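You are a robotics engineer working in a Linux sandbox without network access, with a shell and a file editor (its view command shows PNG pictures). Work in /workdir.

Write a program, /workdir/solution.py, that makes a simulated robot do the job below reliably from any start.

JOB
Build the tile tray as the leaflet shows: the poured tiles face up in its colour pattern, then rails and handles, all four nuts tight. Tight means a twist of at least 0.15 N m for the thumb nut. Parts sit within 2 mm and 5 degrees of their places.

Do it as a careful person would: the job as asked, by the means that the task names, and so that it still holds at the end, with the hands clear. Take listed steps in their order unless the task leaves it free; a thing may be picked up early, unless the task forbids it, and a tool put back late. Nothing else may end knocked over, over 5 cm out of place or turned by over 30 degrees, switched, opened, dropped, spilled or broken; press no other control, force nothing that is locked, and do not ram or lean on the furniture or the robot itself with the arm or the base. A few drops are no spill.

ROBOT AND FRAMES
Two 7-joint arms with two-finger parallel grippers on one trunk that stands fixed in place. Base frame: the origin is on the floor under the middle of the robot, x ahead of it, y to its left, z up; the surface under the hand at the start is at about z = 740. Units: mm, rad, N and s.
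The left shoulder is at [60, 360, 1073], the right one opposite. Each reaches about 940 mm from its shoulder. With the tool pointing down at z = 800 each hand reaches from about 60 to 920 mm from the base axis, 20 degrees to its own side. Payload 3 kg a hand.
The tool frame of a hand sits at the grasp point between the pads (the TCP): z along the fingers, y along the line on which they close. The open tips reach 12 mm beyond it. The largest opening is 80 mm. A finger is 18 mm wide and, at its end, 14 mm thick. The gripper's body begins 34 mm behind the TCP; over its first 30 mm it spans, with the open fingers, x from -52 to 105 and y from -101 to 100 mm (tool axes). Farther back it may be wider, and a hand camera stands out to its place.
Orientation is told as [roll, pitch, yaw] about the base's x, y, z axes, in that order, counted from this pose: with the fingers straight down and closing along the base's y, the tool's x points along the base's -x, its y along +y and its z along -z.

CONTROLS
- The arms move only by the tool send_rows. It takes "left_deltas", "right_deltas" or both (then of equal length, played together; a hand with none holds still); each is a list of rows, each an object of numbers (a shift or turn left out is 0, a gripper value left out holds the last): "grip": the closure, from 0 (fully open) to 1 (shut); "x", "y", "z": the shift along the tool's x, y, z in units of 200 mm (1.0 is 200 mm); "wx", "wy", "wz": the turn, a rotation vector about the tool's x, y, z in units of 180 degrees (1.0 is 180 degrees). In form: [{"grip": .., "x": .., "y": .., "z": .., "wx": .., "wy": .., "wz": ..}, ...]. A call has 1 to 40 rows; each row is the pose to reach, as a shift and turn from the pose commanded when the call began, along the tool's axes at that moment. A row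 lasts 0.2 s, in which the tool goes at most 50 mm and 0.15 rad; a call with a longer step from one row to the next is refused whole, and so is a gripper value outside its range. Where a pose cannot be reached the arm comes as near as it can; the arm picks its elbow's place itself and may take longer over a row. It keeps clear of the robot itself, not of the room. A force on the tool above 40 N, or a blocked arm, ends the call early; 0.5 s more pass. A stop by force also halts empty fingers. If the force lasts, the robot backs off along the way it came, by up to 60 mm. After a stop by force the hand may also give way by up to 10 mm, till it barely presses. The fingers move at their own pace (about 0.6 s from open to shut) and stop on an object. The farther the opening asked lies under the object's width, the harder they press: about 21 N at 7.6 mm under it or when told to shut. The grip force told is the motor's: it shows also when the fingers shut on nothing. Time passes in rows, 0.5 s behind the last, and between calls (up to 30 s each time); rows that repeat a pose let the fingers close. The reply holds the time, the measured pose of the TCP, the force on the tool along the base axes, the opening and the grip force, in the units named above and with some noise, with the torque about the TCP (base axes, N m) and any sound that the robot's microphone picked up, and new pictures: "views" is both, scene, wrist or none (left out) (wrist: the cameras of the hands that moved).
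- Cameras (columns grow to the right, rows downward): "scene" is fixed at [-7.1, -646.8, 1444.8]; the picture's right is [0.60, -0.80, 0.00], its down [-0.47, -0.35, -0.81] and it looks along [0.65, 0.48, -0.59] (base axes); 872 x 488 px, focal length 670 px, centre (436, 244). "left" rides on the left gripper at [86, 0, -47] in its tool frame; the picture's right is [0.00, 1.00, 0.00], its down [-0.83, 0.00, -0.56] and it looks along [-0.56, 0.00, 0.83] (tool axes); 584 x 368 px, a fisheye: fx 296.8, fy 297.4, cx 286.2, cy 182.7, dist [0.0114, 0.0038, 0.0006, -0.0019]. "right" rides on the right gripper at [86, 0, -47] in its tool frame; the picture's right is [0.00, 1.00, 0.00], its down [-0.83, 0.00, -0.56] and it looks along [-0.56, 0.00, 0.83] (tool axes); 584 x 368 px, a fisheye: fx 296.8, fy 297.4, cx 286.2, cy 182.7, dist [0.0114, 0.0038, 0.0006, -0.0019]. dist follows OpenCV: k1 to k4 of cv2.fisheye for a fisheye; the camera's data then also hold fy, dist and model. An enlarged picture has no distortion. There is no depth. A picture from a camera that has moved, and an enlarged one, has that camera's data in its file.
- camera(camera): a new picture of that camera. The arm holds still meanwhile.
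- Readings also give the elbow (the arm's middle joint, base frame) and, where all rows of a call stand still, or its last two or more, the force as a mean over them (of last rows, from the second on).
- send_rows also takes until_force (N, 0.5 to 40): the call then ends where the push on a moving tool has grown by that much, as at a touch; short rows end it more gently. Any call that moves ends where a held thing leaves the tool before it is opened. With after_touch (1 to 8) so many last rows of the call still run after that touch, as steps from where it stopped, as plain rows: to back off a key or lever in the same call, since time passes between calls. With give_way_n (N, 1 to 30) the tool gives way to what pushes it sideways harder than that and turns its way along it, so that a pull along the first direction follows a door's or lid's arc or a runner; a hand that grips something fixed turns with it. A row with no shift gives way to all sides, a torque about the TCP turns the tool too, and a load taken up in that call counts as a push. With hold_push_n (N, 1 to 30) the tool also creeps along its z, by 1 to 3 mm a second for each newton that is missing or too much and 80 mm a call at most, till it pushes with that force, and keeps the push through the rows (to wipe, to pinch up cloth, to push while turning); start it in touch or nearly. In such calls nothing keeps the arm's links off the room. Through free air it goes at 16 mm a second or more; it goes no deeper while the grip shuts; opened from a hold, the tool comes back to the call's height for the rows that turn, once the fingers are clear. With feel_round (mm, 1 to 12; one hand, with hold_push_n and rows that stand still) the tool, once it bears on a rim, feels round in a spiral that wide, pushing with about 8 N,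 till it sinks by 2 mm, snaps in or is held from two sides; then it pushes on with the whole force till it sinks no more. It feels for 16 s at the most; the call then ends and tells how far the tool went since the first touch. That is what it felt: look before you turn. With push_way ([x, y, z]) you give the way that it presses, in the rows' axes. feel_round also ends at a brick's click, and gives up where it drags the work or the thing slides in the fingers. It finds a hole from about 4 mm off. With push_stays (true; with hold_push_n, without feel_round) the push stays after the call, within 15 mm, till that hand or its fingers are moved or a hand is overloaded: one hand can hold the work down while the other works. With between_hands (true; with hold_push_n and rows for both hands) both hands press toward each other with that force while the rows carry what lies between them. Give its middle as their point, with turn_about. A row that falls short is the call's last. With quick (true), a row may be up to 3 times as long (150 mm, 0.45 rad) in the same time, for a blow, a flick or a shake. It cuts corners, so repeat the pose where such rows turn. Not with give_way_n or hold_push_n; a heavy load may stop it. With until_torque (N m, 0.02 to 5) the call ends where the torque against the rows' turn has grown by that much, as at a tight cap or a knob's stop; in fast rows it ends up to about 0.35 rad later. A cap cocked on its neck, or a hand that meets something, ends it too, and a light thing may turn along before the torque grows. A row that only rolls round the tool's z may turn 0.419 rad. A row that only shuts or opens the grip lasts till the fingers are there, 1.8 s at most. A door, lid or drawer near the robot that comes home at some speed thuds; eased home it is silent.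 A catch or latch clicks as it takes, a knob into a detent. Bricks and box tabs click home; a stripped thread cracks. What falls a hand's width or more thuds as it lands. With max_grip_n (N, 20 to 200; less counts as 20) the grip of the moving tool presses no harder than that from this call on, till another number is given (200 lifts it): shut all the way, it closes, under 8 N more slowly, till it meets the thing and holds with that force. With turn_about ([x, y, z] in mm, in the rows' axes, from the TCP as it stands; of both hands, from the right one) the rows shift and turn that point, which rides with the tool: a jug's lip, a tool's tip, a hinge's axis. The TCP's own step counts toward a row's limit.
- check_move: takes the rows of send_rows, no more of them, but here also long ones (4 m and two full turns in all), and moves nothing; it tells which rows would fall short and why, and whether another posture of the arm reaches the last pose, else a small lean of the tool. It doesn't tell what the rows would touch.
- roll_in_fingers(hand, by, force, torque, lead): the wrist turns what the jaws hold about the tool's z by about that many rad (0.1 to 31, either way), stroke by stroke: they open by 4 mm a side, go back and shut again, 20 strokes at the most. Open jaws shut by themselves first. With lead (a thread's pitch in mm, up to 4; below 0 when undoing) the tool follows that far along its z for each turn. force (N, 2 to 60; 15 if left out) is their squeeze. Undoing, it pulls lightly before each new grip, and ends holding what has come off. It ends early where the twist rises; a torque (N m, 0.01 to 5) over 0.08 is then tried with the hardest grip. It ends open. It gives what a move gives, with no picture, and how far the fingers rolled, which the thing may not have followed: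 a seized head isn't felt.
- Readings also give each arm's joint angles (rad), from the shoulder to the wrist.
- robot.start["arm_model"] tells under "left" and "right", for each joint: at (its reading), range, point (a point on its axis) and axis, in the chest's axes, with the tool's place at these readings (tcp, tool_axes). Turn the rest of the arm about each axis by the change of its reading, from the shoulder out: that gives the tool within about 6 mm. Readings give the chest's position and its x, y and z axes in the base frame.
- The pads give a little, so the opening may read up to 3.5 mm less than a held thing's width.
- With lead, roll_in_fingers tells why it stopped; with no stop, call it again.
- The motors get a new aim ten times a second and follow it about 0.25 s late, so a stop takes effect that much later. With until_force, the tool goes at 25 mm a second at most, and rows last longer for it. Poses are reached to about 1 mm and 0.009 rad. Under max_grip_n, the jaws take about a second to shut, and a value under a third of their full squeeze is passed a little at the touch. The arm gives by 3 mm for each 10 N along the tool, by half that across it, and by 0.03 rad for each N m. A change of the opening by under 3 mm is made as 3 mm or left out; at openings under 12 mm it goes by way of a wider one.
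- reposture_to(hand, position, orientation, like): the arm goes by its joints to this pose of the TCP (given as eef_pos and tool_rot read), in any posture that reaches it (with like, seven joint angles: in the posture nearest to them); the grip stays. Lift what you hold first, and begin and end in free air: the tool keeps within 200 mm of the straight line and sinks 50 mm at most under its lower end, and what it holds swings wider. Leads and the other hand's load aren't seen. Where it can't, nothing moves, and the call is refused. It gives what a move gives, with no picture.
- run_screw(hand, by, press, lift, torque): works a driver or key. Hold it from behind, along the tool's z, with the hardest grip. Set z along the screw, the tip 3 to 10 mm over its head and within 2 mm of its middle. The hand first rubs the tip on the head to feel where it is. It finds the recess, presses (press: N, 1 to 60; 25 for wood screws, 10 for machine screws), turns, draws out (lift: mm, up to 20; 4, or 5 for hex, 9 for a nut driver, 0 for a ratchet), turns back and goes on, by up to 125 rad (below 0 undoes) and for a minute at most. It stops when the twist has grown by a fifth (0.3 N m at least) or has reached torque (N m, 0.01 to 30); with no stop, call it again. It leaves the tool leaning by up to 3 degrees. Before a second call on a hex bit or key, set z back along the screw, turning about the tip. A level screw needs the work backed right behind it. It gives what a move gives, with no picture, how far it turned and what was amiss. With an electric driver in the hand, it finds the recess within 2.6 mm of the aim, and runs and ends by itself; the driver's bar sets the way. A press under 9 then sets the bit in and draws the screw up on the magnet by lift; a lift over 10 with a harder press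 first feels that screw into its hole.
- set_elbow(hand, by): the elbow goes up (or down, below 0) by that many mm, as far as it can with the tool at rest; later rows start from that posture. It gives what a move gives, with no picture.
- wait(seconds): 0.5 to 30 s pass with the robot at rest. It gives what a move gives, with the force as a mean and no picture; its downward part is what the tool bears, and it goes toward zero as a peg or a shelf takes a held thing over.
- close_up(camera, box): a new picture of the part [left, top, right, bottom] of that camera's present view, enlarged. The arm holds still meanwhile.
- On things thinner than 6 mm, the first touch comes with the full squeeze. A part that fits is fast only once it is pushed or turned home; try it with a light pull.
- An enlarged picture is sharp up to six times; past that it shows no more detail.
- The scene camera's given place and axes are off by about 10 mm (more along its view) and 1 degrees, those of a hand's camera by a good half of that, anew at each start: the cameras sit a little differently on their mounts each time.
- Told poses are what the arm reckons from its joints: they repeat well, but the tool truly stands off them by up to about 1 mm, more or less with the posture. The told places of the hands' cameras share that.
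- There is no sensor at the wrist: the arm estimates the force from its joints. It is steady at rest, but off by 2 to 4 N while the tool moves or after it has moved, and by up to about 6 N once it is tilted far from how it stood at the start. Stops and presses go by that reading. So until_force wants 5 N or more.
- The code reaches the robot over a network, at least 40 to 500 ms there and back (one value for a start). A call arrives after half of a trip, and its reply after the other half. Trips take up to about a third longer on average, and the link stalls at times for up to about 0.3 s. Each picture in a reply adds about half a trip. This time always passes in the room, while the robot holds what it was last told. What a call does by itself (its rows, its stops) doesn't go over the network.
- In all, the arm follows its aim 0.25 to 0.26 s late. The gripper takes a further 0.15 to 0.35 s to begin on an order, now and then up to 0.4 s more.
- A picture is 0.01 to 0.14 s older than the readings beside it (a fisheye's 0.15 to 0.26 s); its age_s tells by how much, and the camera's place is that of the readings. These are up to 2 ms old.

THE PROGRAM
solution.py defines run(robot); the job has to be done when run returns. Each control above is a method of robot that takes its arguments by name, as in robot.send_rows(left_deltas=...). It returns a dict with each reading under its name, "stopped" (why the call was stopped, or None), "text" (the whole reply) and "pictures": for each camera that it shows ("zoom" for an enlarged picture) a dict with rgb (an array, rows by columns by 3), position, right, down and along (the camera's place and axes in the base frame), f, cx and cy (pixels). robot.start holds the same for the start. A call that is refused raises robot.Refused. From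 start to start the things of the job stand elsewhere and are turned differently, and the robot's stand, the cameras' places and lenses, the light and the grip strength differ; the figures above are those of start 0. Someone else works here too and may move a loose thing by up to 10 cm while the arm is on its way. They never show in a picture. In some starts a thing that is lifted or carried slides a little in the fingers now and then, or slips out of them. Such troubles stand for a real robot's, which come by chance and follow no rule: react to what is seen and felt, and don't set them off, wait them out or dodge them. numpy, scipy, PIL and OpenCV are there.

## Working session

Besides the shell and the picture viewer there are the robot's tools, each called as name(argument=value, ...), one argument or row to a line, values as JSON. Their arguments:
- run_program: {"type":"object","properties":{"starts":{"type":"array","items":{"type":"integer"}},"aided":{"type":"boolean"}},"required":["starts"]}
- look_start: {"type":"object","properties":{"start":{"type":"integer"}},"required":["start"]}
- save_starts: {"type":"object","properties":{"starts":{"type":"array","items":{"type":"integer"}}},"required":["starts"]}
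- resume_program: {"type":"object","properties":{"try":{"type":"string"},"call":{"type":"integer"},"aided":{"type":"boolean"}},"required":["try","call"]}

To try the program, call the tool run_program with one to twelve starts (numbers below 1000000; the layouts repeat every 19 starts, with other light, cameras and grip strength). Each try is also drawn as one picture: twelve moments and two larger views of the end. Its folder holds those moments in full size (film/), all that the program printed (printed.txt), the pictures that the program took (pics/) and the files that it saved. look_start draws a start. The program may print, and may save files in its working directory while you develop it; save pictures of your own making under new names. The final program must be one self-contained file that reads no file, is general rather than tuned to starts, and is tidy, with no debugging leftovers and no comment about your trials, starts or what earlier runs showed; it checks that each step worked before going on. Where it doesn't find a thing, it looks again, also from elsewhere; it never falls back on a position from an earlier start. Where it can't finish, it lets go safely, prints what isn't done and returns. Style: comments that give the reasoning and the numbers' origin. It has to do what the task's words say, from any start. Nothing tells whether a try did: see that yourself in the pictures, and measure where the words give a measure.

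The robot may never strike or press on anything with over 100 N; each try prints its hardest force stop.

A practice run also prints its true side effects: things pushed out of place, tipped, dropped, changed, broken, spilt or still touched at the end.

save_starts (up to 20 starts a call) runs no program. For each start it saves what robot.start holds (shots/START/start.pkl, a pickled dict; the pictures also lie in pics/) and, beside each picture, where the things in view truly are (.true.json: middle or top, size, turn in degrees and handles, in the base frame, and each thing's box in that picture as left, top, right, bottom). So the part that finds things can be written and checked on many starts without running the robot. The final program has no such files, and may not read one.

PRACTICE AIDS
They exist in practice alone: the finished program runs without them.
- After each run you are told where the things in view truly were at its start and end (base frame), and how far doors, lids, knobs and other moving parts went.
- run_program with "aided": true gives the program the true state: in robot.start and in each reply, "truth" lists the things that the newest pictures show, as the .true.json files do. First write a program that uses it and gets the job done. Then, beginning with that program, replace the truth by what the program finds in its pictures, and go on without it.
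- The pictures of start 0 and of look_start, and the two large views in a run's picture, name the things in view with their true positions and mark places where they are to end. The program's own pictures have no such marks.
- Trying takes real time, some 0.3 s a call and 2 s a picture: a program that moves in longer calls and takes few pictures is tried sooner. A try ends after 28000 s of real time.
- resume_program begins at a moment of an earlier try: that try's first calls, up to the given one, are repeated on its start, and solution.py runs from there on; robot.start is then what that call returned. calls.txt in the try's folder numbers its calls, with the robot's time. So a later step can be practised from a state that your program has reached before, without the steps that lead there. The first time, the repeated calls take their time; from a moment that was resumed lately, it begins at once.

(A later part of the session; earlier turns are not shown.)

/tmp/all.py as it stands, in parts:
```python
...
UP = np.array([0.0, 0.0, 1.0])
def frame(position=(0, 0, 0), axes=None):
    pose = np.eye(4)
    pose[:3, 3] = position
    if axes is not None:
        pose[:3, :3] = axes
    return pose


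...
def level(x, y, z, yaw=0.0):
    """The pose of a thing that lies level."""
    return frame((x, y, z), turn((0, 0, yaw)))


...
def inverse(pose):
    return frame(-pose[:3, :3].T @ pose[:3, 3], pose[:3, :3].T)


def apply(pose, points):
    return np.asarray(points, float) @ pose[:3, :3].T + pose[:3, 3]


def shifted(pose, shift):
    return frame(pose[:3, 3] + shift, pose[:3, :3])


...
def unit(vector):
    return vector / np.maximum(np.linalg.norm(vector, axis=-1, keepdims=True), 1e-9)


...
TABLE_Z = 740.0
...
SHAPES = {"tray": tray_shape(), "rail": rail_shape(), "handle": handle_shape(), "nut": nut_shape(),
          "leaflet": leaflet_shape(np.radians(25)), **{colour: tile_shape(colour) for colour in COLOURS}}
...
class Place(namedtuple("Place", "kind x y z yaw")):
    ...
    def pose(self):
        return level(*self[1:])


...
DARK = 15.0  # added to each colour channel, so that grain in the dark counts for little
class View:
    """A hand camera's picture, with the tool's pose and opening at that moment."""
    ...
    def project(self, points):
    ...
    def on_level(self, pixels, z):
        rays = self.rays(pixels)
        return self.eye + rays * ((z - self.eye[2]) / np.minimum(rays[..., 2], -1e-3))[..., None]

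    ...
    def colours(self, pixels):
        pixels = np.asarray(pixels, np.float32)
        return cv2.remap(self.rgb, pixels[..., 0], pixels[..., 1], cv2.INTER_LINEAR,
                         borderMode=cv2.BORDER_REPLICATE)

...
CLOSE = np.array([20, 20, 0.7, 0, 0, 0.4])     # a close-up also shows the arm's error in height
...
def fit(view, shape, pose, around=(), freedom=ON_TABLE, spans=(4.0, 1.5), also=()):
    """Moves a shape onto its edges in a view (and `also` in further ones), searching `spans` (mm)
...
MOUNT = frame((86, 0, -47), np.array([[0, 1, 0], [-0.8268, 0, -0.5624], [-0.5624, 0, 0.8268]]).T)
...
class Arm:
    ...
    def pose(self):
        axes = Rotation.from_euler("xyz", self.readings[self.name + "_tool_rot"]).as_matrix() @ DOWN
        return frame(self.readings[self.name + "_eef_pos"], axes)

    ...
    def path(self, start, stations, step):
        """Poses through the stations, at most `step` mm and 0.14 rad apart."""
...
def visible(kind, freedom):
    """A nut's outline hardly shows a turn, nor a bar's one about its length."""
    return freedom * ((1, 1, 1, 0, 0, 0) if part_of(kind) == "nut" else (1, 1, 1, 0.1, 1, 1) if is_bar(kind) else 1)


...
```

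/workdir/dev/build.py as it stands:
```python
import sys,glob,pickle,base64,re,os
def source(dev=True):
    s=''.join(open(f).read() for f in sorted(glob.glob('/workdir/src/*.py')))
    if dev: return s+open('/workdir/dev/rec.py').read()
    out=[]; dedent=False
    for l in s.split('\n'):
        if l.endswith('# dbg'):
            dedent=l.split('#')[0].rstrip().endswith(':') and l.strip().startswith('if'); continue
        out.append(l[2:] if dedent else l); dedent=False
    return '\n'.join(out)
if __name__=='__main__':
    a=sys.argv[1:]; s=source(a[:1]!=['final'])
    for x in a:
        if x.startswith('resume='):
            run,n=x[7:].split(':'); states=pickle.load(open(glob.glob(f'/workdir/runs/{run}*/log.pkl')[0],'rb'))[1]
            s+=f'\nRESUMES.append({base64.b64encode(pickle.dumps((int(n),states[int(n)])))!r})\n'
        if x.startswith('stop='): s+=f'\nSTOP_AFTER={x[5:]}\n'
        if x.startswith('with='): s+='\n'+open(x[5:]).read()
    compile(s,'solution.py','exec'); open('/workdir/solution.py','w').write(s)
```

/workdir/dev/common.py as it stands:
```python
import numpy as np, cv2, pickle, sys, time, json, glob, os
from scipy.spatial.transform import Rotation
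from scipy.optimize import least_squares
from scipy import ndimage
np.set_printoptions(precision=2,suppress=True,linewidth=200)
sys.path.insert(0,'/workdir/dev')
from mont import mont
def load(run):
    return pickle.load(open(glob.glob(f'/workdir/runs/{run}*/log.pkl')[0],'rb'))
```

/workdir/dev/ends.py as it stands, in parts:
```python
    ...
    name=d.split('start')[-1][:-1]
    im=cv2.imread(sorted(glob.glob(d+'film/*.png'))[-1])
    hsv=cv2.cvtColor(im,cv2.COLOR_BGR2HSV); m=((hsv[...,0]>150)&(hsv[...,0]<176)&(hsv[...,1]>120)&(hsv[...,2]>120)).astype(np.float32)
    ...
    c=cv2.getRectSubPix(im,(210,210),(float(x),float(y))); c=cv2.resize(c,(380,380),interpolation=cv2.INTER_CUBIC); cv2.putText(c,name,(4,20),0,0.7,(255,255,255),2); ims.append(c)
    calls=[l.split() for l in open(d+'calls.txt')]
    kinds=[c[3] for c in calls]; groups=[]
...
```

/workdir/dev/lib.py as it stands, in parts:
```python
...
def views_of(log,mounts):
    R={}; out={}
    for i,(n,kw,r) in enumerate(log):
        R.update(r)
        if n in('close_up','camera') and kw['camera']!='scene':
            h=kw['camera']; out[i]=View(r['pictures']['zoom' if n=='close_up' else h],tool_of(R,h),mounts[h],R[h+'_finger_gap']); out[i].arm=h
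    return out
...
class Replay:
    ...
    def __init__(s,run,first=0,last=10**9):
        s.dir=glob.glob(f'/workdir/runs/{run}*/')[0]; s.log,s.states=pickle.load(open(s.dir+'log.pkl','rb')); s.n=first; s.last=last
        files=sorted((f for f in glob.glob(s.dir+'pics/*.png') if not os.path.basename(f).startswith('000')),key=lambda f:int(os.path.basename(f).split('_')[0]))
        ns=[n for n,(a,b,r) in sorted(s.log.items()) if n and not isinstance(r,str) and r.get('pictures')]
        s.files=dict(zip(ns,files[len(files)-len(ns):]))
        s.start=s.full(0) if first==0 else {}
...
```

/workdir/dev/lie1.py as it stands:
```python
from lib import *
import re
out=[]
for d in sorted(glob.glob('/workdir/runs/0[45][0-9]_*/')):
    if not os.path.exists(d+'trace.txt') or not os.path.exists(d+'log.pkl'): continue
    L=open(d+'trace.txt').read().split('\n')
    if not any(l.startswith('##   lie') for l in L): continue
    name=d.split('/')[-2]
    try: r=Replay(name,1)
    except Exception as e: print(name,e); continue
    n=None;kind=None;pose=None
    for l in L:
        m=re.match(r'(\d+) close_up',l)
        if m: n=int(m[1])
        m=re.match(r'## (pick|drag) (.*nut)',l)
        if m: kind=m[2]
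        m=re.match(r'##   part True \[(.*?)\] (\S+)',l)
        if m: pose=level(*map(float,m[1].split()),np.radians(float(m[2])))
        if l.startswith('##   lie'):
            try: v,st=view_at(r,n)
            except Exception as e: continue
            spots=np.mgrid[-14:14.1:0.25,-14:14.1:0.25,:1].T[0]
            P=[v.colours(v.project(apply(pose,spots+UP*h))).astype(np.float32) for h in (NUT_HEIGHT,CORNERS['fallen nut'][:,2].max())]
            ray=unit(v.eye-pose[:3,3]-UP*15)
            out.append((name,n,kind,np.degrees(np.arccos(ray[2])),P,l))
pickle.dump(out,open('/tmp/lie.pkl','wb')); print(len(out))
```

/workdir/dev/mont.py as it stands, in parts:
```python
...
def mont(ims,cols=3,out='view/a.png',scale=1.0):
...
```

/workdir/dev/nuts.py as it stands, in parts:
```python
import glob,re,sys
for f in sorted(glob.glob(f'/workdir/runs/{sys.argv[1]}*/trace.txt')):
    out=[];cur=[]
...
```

View /workdir/view/a.png

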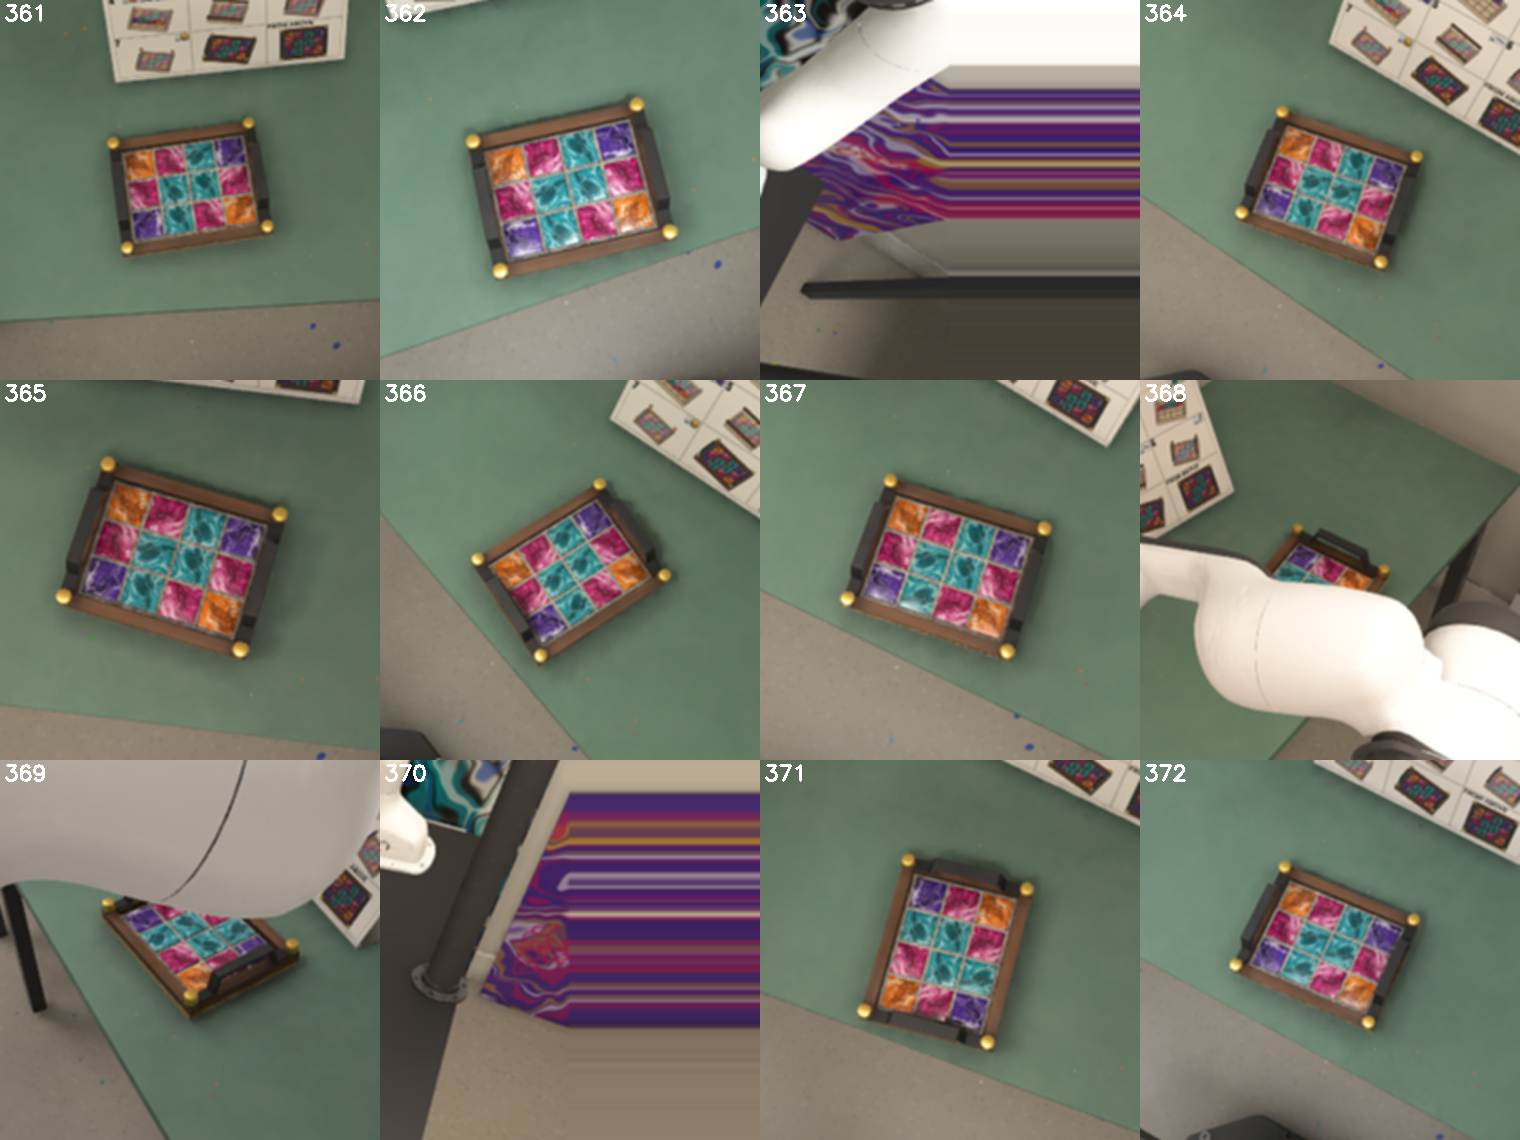

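View /workdir/view/b.png

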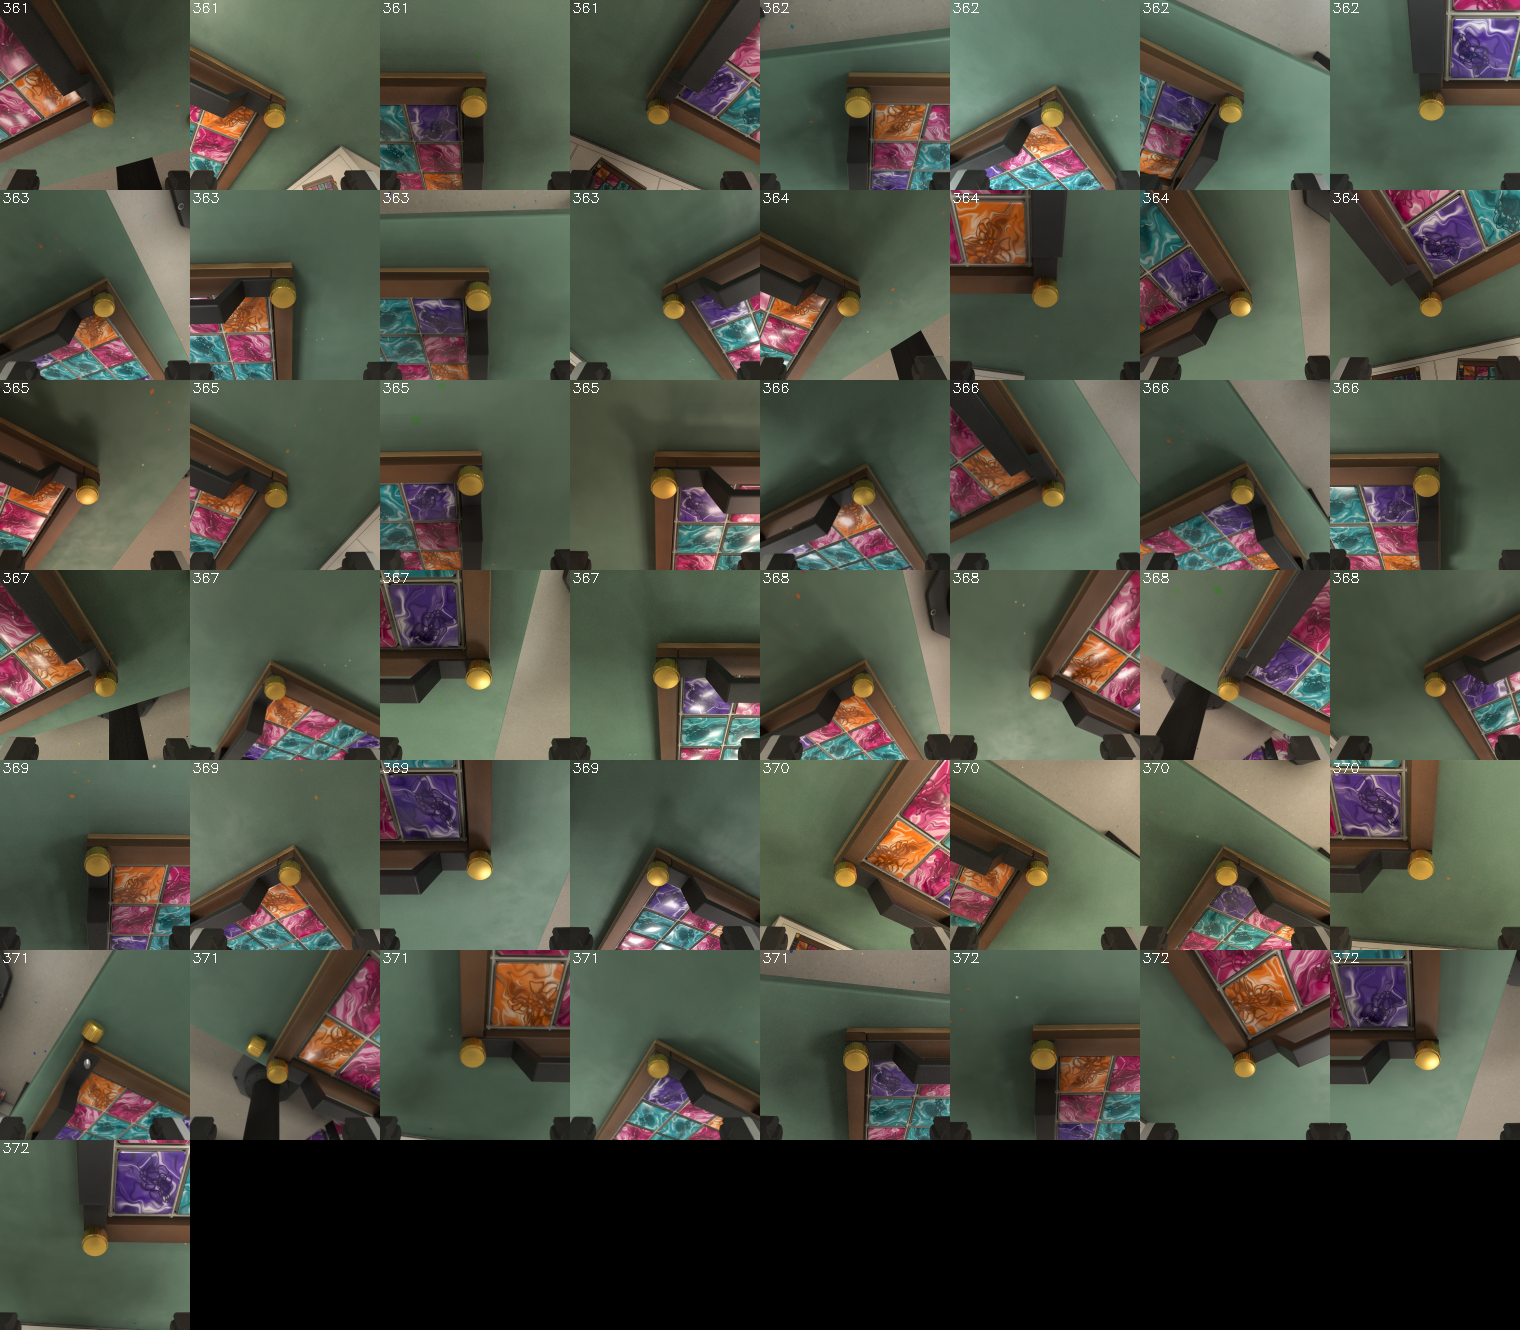

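```bash
cd /workdir; cat > dev/ends2.py <<'E'
from lib import *
ims=[]
for s in (363,368,369,370):
    d=f'/workdir/runs/060_start{s}/'; fs=sorted(glob.glob(d+'film/*.png'))
    for f in fs[-4:]:
        im=cv2.imread(f); im=cv2.resize(im[40:440,150:750],None,fx=0.62,fy=0.62,interpolation=cv2.INTER_AREA); cv2.putText(im,f'{s} {os.path.basename(f)}',(2,14),0,0.5,(0,255,255),1); ims.append(im)
mont(ims,4); os.rename('/workdir/view/a.png','/workdir/view/b.png')
ims=[]
for d in sorted(glob.glob('/workdir/runs/060_*/')):
    name=d.split('start')[-1][:-1]
    calls=[l.split() for l in open(d+'calls.txt')]; kinds=[c[3] for c in calls]
    files=sorted((f for f in glob.glob(d+'pics/*.png') if not os.path.basename(f).startswith('000')),key=lambda f:int(os.path.basename(f).split('_')[0]))
    ns=[i for i,k in enumerate(kinds) if k in('close_up','camera')]; F=dict(zip(ns,files[len(files)-len(ns):]))
    last=-99
    for i,k in enumerate(kinds):
        if k=='wait':
            if i-last>6:
                j=max(n for n in ns if n<i)
                print(name,i+1,calls[i][1],' '.join(f"{c[3][:5]}:{float(c[1])-float(p[1]):.1f}" for p,c in zip(calls[i-7:i+3],calls[i-6:i+4])))
                z=cv2.imread(F[j]); q=250/max(z.shape[:2]); z=cv2.resize(z,None,fx=q,fy=q,interpolation=cv2.INTER_AREA); cv2.putText(z,f'{name}:{j+1} +{i-j-1}',(2,12),0,0.45,(0,255,255),1); ims.append(z)
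            last=i
mont(ims,6)
E
dev/py dev/ends2.py
```

```text
363 380 488.4 send_:1.2 close:0.1 send_:1.6 close:0.1 send_:3.7 close:0.0 wait:1.3 wait:1.1 send_:1.2 send_:3.4
364 75 113.4 send_:1.5 send_:1.0 send_:1.4 send_:1.7 close:0.2 send_:1.3 wait:1.1 send_:1.4 wait:1.1 send_:2.1
364 427 533.6 send_:1.4 send_:1.6 close:0.1 send_:1.5 close:0.2 send_:1.8 wait:1.2 wait:1.2 send_:1.2 send_:1.6
364 530 1240.5 send_:1.4 send_:1.3 close:0.1 send_:1.5 close:0.1 send_:2.5 wait:1.1 wait:1.2 send_:1.2 send_:2.4
365 53 86.3 camer:0.0 close:0.3 send_:1.2 send_:1.0 send_:1.5 send_:1.4 wait:1.1 send_:1.2 wait:1.2 send_:3.4
366 302 411.5 send_:0.9 send_:1.6 close:0.3 send_:1.9 send_:1.2 send_:0.9 wait:1.4 send_:1.3 send_:1.7 camer:0.2
366 310 421.7 send_:1.7 camer:0.2 send_:1.5 send_:2.0 send_:1.3 send_:1.0 wait:1.2 send_:3.8 camer:0.1 send_:2.3
366 451 624.5 camer:0.2 close:0.5 send_:2.3 send_:1.2 send_:1.5 send_:1.3 wait:1.2 wait:1.2 send_:1.5 send_:2.2
366 562 1324.4 send_:1.5 send_:1.3 close:0.2 send_:1.7 close:0.2 send_:1.6 wait:1.2 wait:1.2 send_:1.4 send_:2.1
368 321 490.1 send_:1.7 send_:1.9 close:0.4 send_:1.8 close:0.3 send_:2.1 wait:1.3 send_:1.5 wait:1.3 send_:2.3
368 554 1208.3 send_:1.4 send_:1.3 close:0.3 send_:1.7 send_:2.4 send_:1.2 wait:1.4 wait:1.3 send_:1.4 send_:2.4
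371 100 162.2 send_:1.6 send_:1.9 send_:1.4 send_:1.1 send_:5.0 send_:4.1 wait:1.3 wait:1.2 send_:1.4 send_:3.1
371 524 766.5 camer:0.2 close:0.5 send_:2.1 send_:1.2 send_:1.5 send_:1.3 wait:1.3 wait:1.2 send_:1.4 send_:2.4
371 579 872.4 send_:1.6 send_:0.9 send_:2.0 close:0.2 send_:2.7 close:0.3 wait:2.2 send_:1.4 wait:1.2 send_:3.2
371 665 1259.0 send_:1.2 send_:1.2 close:0.3 send_:1.9 send_:2.1 send_:1.1 wait:1.2 send_:1.4 send_:1.9 camer:0.3
371 673 1269.2 send_:1.9 camer:0.3 send_:1.5 send_:1.6 send_:1.3 send_:1.0 wait:1.2 send_:3.0 camer:0.3 send_:2.8
371 713 1328.9 send_:1.1 send_:1.3 close:0.2 send_:1.6 send_:2.3 send_:1.1 wait:1.3 send_:1.3 send_:2.0 camer:0.3
371 721 1339.9 send_:2.0 camer:0.3 send_:1.9 send_:1.9 send_:1.4 send_:0.9 wait:1.3 send_:3.8 camer:0.2 send_:2.3
371 781 1440.0 close:0.4 send_:2.2 send_:1.3 send_:1.5 send_:1.3 send_:1.8 wait:1.3 send_:0.9 wait:1.2 send_:1.4
371 803 1476.4 send_:2.1 camer:0.3 send_:5.7 send_:4.0 camer:0.2 close:0.5 wait:1.4 send_:1.4 wait:1.3 send_:2.4
371 893 1925.0 send_:1.5 send_:1.4 close:0.2 send_:1.7 close:0.2 send_:2.7 wait:1.3 send_:1.3 wait:1.2 send_:5.0
371 950 2014.2 send_:2.1 send_:1.9 send_:1.6 send_:1.3 close:0.2 send_:1.7 wait:1.3 send_:1.5 wait:1.2 send_:4.8
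```

View /workdir/view/b.png

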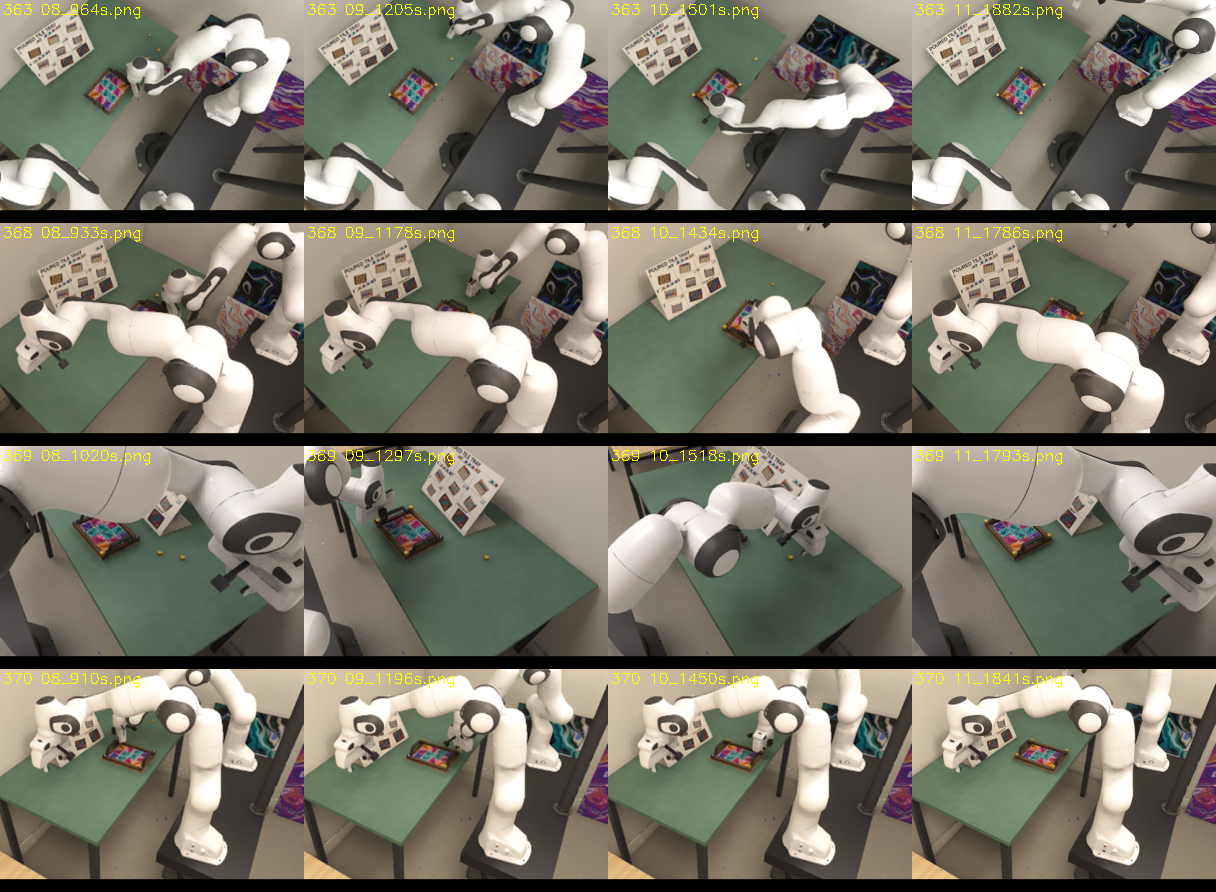

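View /workdir/view/a.png

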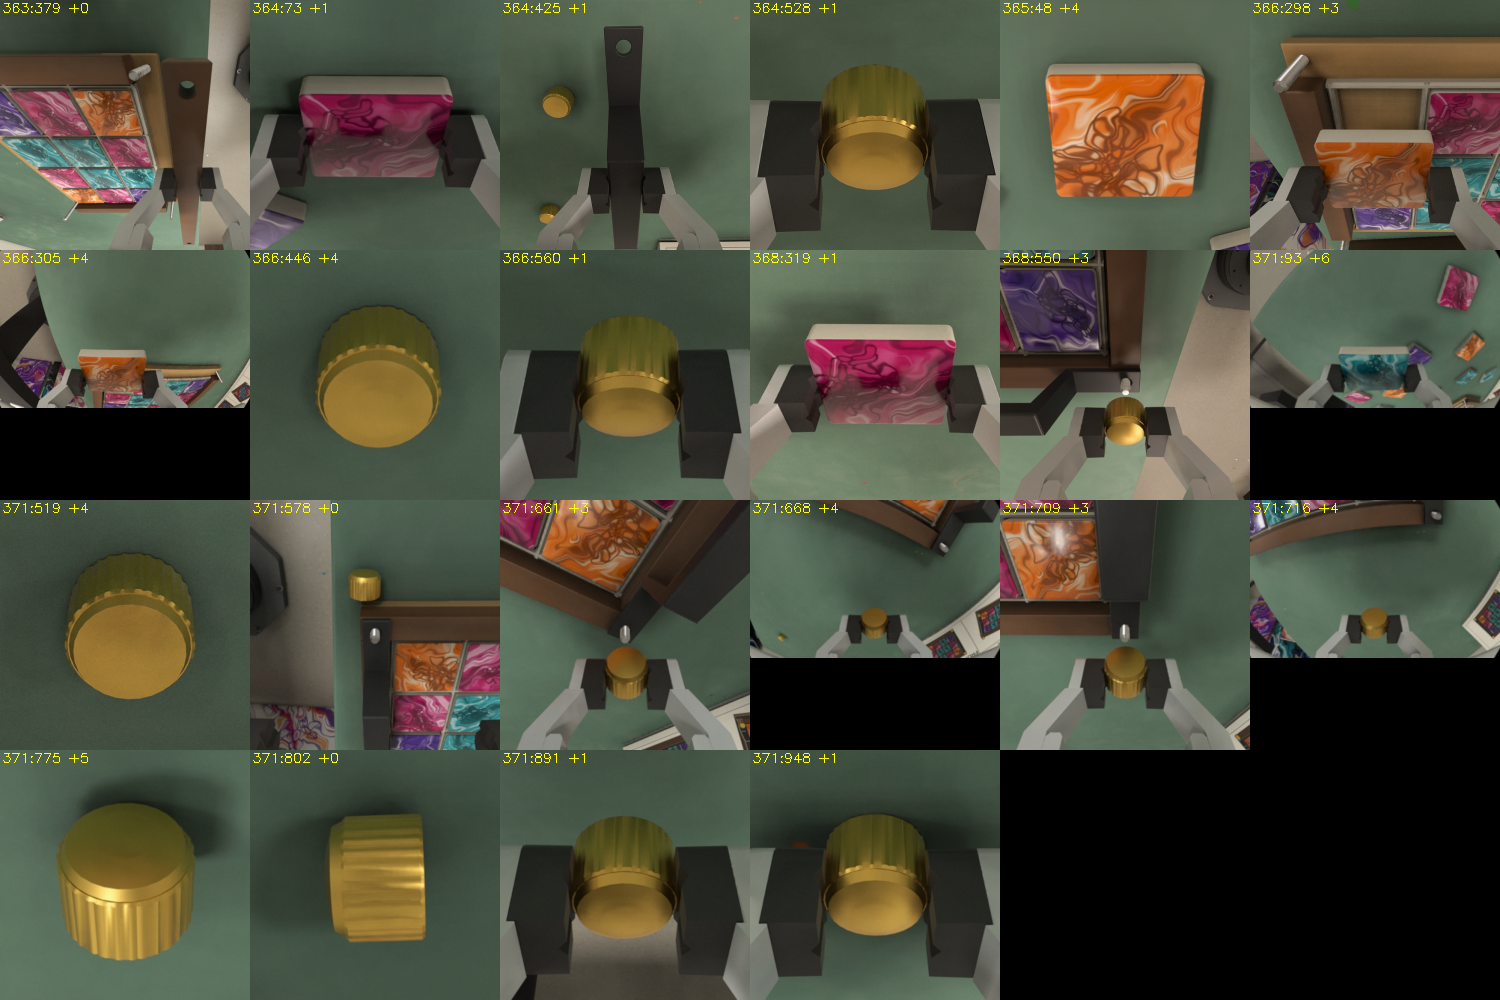

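```bash
cd /workdir; cat > dev/seq.py <<'E'
from lib import *
d=glob.glob(f'/workdir/runs/{sys.argv[1]}*/')[0]
calls=[l.split() for l in open(d+'calls.txt')]; kinds=[c[3] for c in calls]
files=sorted((f for f in glob.glob(d+'pics/*.png') if not os.path.basename(f).startswith('000')),key=lambda f:int(os.path.basename(f).split('_')[0]))
ns=[i for i,k in enumerate(kinds) if k in('close_up','camera')]; F=dict(zip(ns,files[len(files)-len(ns):])); ims=[]
for a in sys.argv[2:]:
    lo,hi=map(int,a.split('-'))
    for j in ns:
        if lo<=j+1<=hi and kinds[j]=='close_up':
            z=cv2.imread(F[j]); q=200/max(z.shape[:2]); z=cv2.resize(z,None,fx=q,fy=q,interpolation=cv2.INTER_AREA); cv2.putText(z,f'{j+1}',(2,12),0,0.45,(0,255,255),1); ims.append(z)
mont(ims,7)
E
dev/py dev/seq.py 060_start371 540-578 625-661 685-709 735-775; sed -n 560,578p runs/060_start371/calls.txt | tr '\n' ';'
```

```text
560 824.2 s close_up;561 825.8 s send_rows;562 827.0 s send_rows;563 828.5 s send_rows;564 829.7 s send_rows;565 829.9 s close_up;566 831.6 s send_rows;567 831.9 s close_up;568 837.7 s send_rows;569 837.9 s close_up;570 840.2 s send_rows;571 842.3 s send_rows;572 862.5 s roll_in_fingers;573 864.1 s send_rows;574 865.0 s send_rows;575 867.0 s send_rows;576 867.2 s close_up;577 869.9 s send_rows;578 870.2 s close_up;
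```

View /workdir/view/a.png

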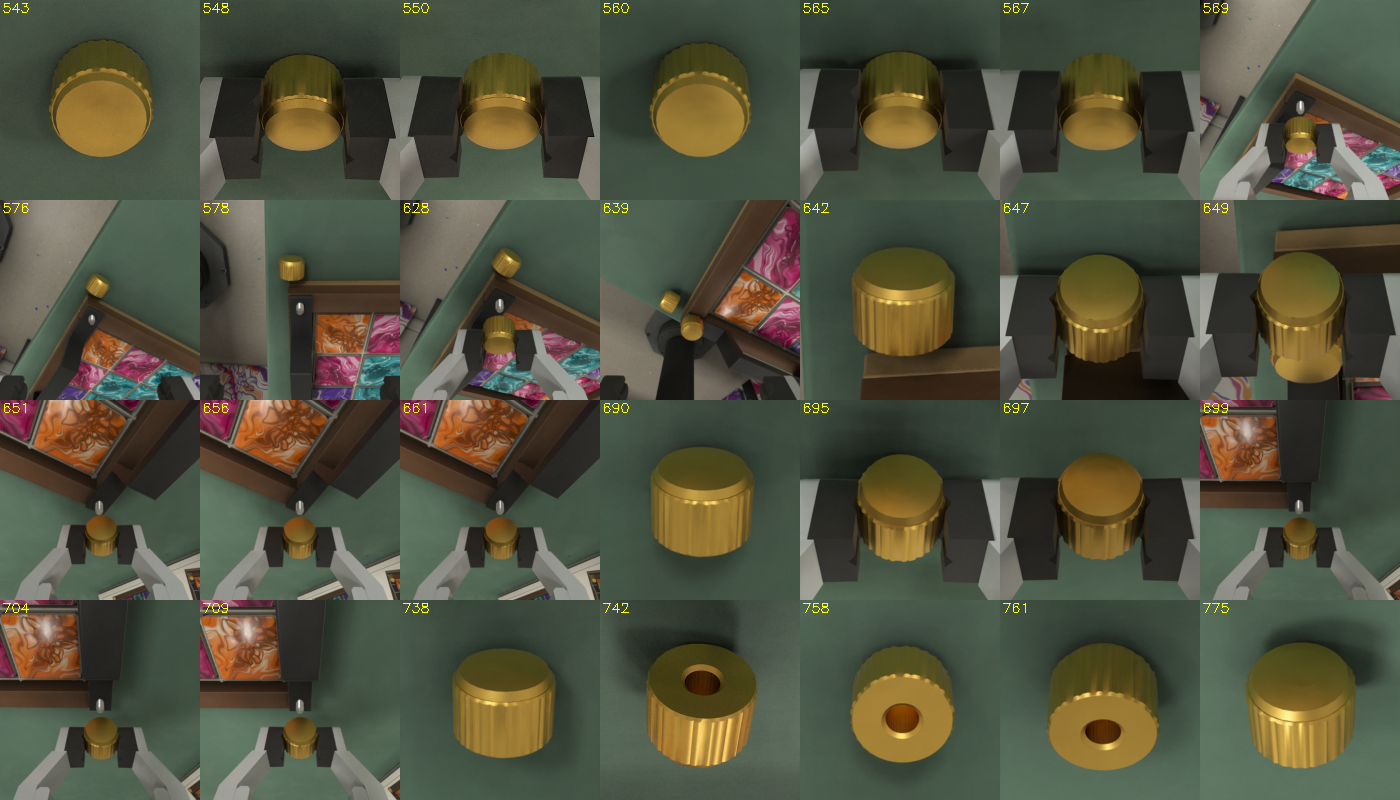

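```bash
cd /workdir; sed -i "s#runs/0\[45\]\[0-9\]_#runs/0[45][0-9]_#" dev/lie1.py; dev/py dev/lie1.py; cat > dev/lie4.py <<'E'
from lib import *
D=pickle.load(open('/tmp/lie.pkl','rb'))
spots=np.mgrid[-14:14.1:0.25,-14:14.1:0.25,:1].T[0]; radius=np.linalg.norm(spots,axis=-1); G=ndimage.gaussian_filter
rows=[]
for name,n,kind,ang,P,l in D:
    c=np.log(P[0]+DARK); hue=c[...,0]-c[...,1]
    red=np.median(hue[radius<2.5])-np.percentile(hue[abs(radius-6)<1],75)
    if red>0.1: continue
    g=np.log(P[int(kind=='fallen nut')][...,1]+DARK); dy,dx=np.gradient(G(g,0.7)-G(g,1.5)); fl=100*abs(np.mean((dx+1j*dy)[radius<4.5]**2))**0.5
    h=G(hue,2)[radius<6.5]; spread=np.median(h)-np.percentile(h,5)
    rows.append((spread,fl,kind,ang,P[0]))
rows.sort(key=lambda r:-r[0]); ims=[]
sel=[r for r in rows if r[1]<0.9]
print(len(rows),len(sel))
for r in sel[:42]+[r for r in sel[42:] if r[1]>0.3]:
    im=np.ascontiguousarray(r[4][...,::-1].clip(0,255).astype(np.uint8))
    cv2.putText(im,f'{r[0]:.3f}',(1,11),0,0.42,(255,255,255),1); cv2.putText(im,f'{r[2][0]} {r[3]:.0f} {r[1]:.2f}',(1,110),0,0.42,(255,255,255),1); ims.append(im)
mont(ims,12)
E
dev/py dev/lie4.py; grep -h -B9 "rolled.*nothing" runs/04[0-9]*/trace.txt runs/05[0-6]*/trace.txt | grep "##   nut\|rolled \|##   stud\|##   held" | cut -c1-170; cat runs/04[0-9]*/trace.txt runs/05[0-6]*/trace.txt | grep -c "^##   nut"
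```

```text
603
516 442
##   rolled 15.71 None [ 494.6 -120.3  795.3]
##   rolled 9.51 the twist at the wrist rose to the torque asked for [ 494.1 -119.6  795.1]
##   rolled 6.00 None [ 493.5 -120.3  795.9]
##   rolled 6.11 the grip shut on nothing [ 492.2 -119.9  800.3]
##   rolled 0.00 the jaws are shut, and hold nothing [ 492.2 -119.9  800.3]
##   rolled 0.19 the twist at the wrist rose to the torque asked for [737.5 108.6 795.9] 0.12 0.15
##   rolled 0.30 the force on the tool passed its limit at 40 N (the readings are from after the stop); the commanded pose is now the measured one [737.6 107.5 799.7] -0.
##   rolled 0.00 the jaws are shut, and hold nothing [737.8 107.2 799.7] 0.84 0.01
216
```

View /workdir/view/a.png

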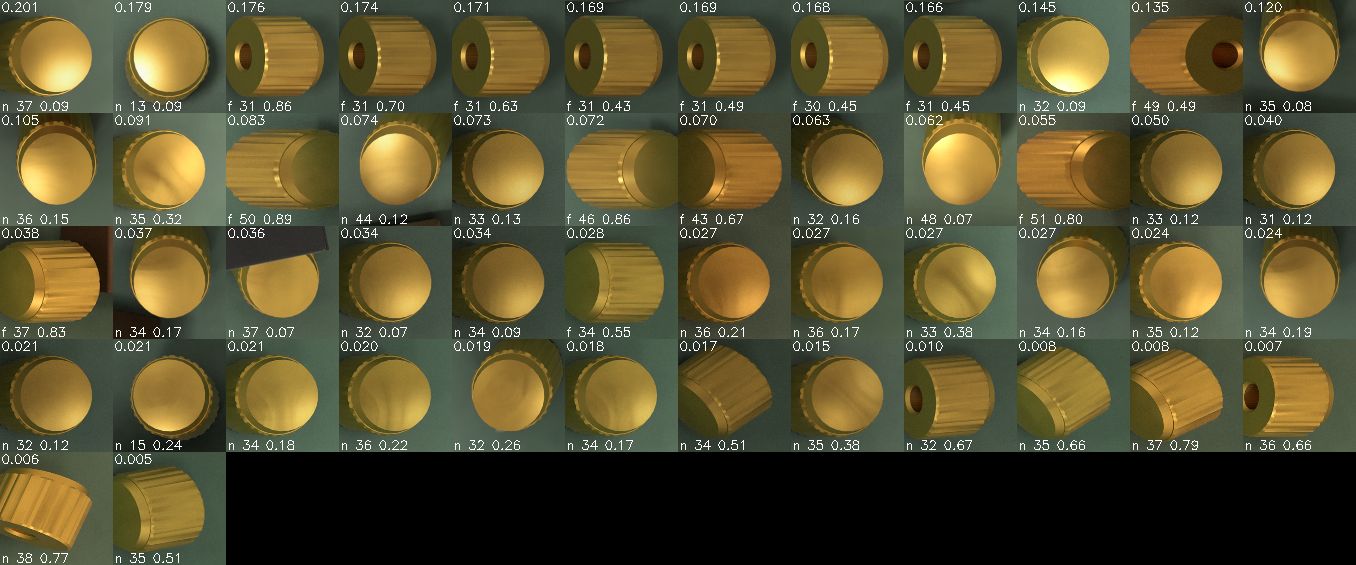

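```bash
cd /workdir; cat > dev/x22.py <<'E'
from lib import *
import json
d='/workdir/runs/060_start371/'
calls=[l.split() for l in open(d+'calls.txt')]; kinds=[c[3] for c in calls]
files=sorted((f for f in glob.glob(d+'pics/*.png') if not os.path.basename(f).startswith('000')),key=lambda f:int(os.path.basename(f).split('_')[0]))
ns=[i for i,k in enumerate(kinds) if k in('close_up','camera')]; F=dict(zip(ns,files[len(files)-len(ns):]))
G=ndimage.gaussian_filter
for n in (543,560,642,690,738):
    j=json.load(open(F[n-1][:-3]+'json')); j['rgb']=cv2.imread(F[n-1])[...,::-1]
    cam=frame(j['position'],np.array([j['right'],j['down'],j['along']]).T)
    v=View(j,cam@inverse(MOUNT),MOUNT,80,np.array([80,100,80.]))
    p=v.on_level(v.size/2,TABLE_Z+7.5); pose,s=fit(v,SHAPES['nut'],level(*p[:2],TABLE_Z),[],visible('nut',CLOSE),(5,3,1.5,1))
    spots=np.mgrid[-7:7.1:0.25,-7:7.1:0.25,:1].T[0]; radius=np.linalg.norm(spots,axis=-1); out=[]
    for back in (-2,-1,0,1,2):
        q=shifted(pose,back*unit((v.eye-pose[:3,3])*(1,1,0)))
        g=np.log(v.colours(v.project(apply(q,spots+UP*15)))[...,1]+DARK); dy,dx=np.gradient(G(g,0.7)-G(g,1.5)); z=(dx+1j*dy)[radius<4.5]**2
        out.append(100*abs(z.mean())**0.5)
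    print(n,'support %.2f'%s,np.round(out,2))
E
dev/py dev/x22.py
```

```text
543 support 0.70 [0.13 0.07 0.06 0.11 0.11]
560 support 0.47 [0.05 0.07 0.09 0.09 0.09]
642 support 0.20 [0.97 0.89 0.22 1.18 1.43]
690 support 0.19 [0.7  0.75 0.79 1.74 2.03]
738 support 0.25 [0.76 0.76 0.25 1.3  1.71]
```

```bash
cd /workdir; cat > dev/lie5.py <<'E'
from lib import *
import json
D=pickle.load(open('/tmp/lie.pkl','rb'))
spots=np.mgrid[-14:14.1:0.25,-14:14.1:0.25,:1].T[0]; radius=np.linalg.norm(spots,axis=-1); G=ndimage.gaussian_filter
def slopes(im):
    g=np.log(im[...,1]+DARK); dy,dx=np.gradient(G(g,0.7)-G(g,1.5)); return dx+1j*dy
up,fa=[],[]
for name,n,kind,ang,P,l in D:
    c=np.log(P[0]+DARK); hue=c[...,0]-c[...,1]
    if np.median(hue[radius<2.5])-np.percentile(hue[abs(radius-6)<1],75)>0.1: continue
    s=slopes(P[int(kind=='fallen nut')]); fl=100*abs(np.mean(s[radius<4.5]**2))**0.5
    if fl<0.4: up.append(s[radius<4.5])
    else:
        for im in P:
            s=slopes(im)
            for dx,dy in((0,0),(1,0),(-1,0),(0,1),(0,-1)): fa.append(s[np.linalg.norm(spots-(dx,dy,0),axis=-1)<4.5])
d='/workdir/runs/060_start371/'
kinds=[l.split()[3] for l in open(d+'calls.txt')]
files=sorted((f for f in glob.glob(d+'pics/*.png') if not os.path.basename(f).startswith('000')),key=lambda f:int(os.path.basename(f).split('_')[0]))
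ns=[i for i,k in enumerate(kinds) if k in('close_up','camera')]; F=dict(zip(ns,files[len(files)-len(ns):])); ex=[]
for n in (642,690,738):
    j=json.load(open(F[n-1][:-3]+'json')); j['rgb']=cv2.imread(F[n-1])[...,::-1]
    v=View(j,frame(j['position'],np.array([j['right'],j['down'],j['along']]).T)@inverse(MOUNT),MOUNT,80,np.array([80,100,80.]))
    p=v.on_level(v.size/2,TABLE_Z+7.5); pose,s=fit(v,SHAPES['nut'],level(*p[:2],TABLE_Z),[],visible('nut',CLOSE),(5,3,1.5,1))
    for back in np.arange(-2,2.1,0.2):
        q=shifted(pose,back*unit((v.eye-pose[:3,3])*(1,1,0))); ex.append(slopes(v.colours(v.project(apply(q,spots+UP*15))))[radius<4.5])
print(len(up),len(fa),len(ex))
fs={'plain':lambda s:abs(np.mean(s**2))**0.5,'total':lambda s:np.mean(abs(s)**2)**0.5}
for c in (0.006,0.01,0.015): fs['clip%g'%c]=lambda s,c=c:abs(np.mean((s*np.minimum(1,c/(abs(s)+1e-9)))**2))**0.5
fs['max']=lambda s:max(abs(np.mean(s**2))**0.5,0.5*np.mean(abs(s)**2)**0.5)
for k,f in fs.items(): print(k,'up',np.round(sorted(100*f(s) for s in up)[-8:],2),'fallen',np.round(sorted(100*f(s) for s in fa)[:8],2),'371',np.round(sorted(100*f(s) for s in ex)[:4],2))
E
dev/py dev/lie5.py
```

```text
421 950 63
plain up [0.24 0.24 0.26 0.27 0.28 0.32 0.38 0.38] fallen [0.15 0.18 0.19 0.2  0.21 0.22 0.27 0.28] 371 [0.22 0.25 0.33 0.35]
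total up [0.58 0.58 0.58 0.58 0.59 0.6  0.6  0.61] fallen [0.54 0.54 0.54 0.55 0.55 0.55 0.55 0.55] 371 [0.74 0.76 0.79 0.79]
clip0.006 up [0.16 0.18 0.18 0.18 0.18 0.24 0.25 0.27] fallen [0.06 0.06 0.07 0.07 0.07 0.08 0.08 0.09] 371 [0.24 0.25 0.26 0.27]
clip0.01 up [0.22 0.22 0.23 0.23 0.26 0.3  0.35 0.36] fallen [0.04 0.1  0.11 0.12 0.12 0.13 0.14 0.14] 371 [0.29 0.31 0.32 0.35]
clip0.015 up [0.24 0.24 0.25 0.26 0.27 0.32 0.37 0.38] fallen [0.07 0.11 0.12 0.13 0.14 0.18 0.18 0.19] 371 [0.22 0.24 0.29 0.31]
max up [0.29 0.3  0.3  0.3  0.31 0.32 0.38 0.38] fallen [0.31 0.37 0.37 0.37 0.38 0.39 0.4  0.43] 371 [0.57 0.62 0.65 0.65]
```

```bash
cd /workdir; cat >> dev/lie5.py <<'E'
print('directions')
for k in (1,0.01,0.005,0.002,0.0005):
    f=lambda s:np.mean(s**2/(abs(s)**2+k**2))
    A=np.array([np.degrees(np.angle(f(s))/2) for s in fa]).reshape(-1,10); Z=np.exp(2j*np.radians(A))
    ref=np.array([np.mean([np.mean(s**2/(abs(s)**2+0.002**2)) for s in fa[i*10:i*10+10]]) for i in range(len(A))])
    err=np.abs(np.degrees(np.angle(Z/ref[:,None])/2))
    e=np.array([np.degrees(np.angle(f(s))/2) for s in ex]).reshape(3,-1)
    print(k,'off>15: %.3f'%(err>15).mean(),'median %.1f'%np.median(err),'371',e[:,::4].round().tolist())
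E
dev/py dev/lie5.py | sed -n '/directions/,$p'
```

```text
directions
1 off>15: 0.223 median 1.1 371 [[2.0, 2.0, -6.0, 87.0, 89.0, -89.0], [33.0, 34.0, 67.0, -58.0, -51.0, -54.0], [-0.0, -1.0, 5.0, 76.0, 82.0, 82.0]]
0.01 off>15: 0.139 median 0.8 371 [[2.0, 2.0, 2.0, 1.0, 0.0, 0.0], [33.0, 33.0, 33.0, 32.0, 29.0, 30.0], [-0.0, -1.0, -1.0, 0.0, 3.0, 3.0]]
0.005 off>15: 0.125 median 0.7 371 [[1.0, 1.0, 2.0, 1.0, 0.0, 0.0], [33.0, 33.0, 33.0, 32.0, 31.0, 32.0], [-0.0, -0.0, -1.0, -0.0, 1.0, -1.0]]
0.002 off>15: 0.122 median 0.7 371 [[1.0, 1.0, 1.0, 0.0, 0.0, -0.0], [33.0, 32.0, 33.0, 32.0, 31.0, 32.0], [-0.0, 0.0, -0.0, -0.0, 0.0, -2.0]]
0.0005 off>15: 0.122 median 0.8 371 [[1.0, 1.0, 1.0, -0.0, -0.0, -0.0], [32.0, 32.0, 33.0, 32.0, 31.0, 31.0], [-0.0, 1.0, 0.0, 0.0, 0.0, -2.0]]
```

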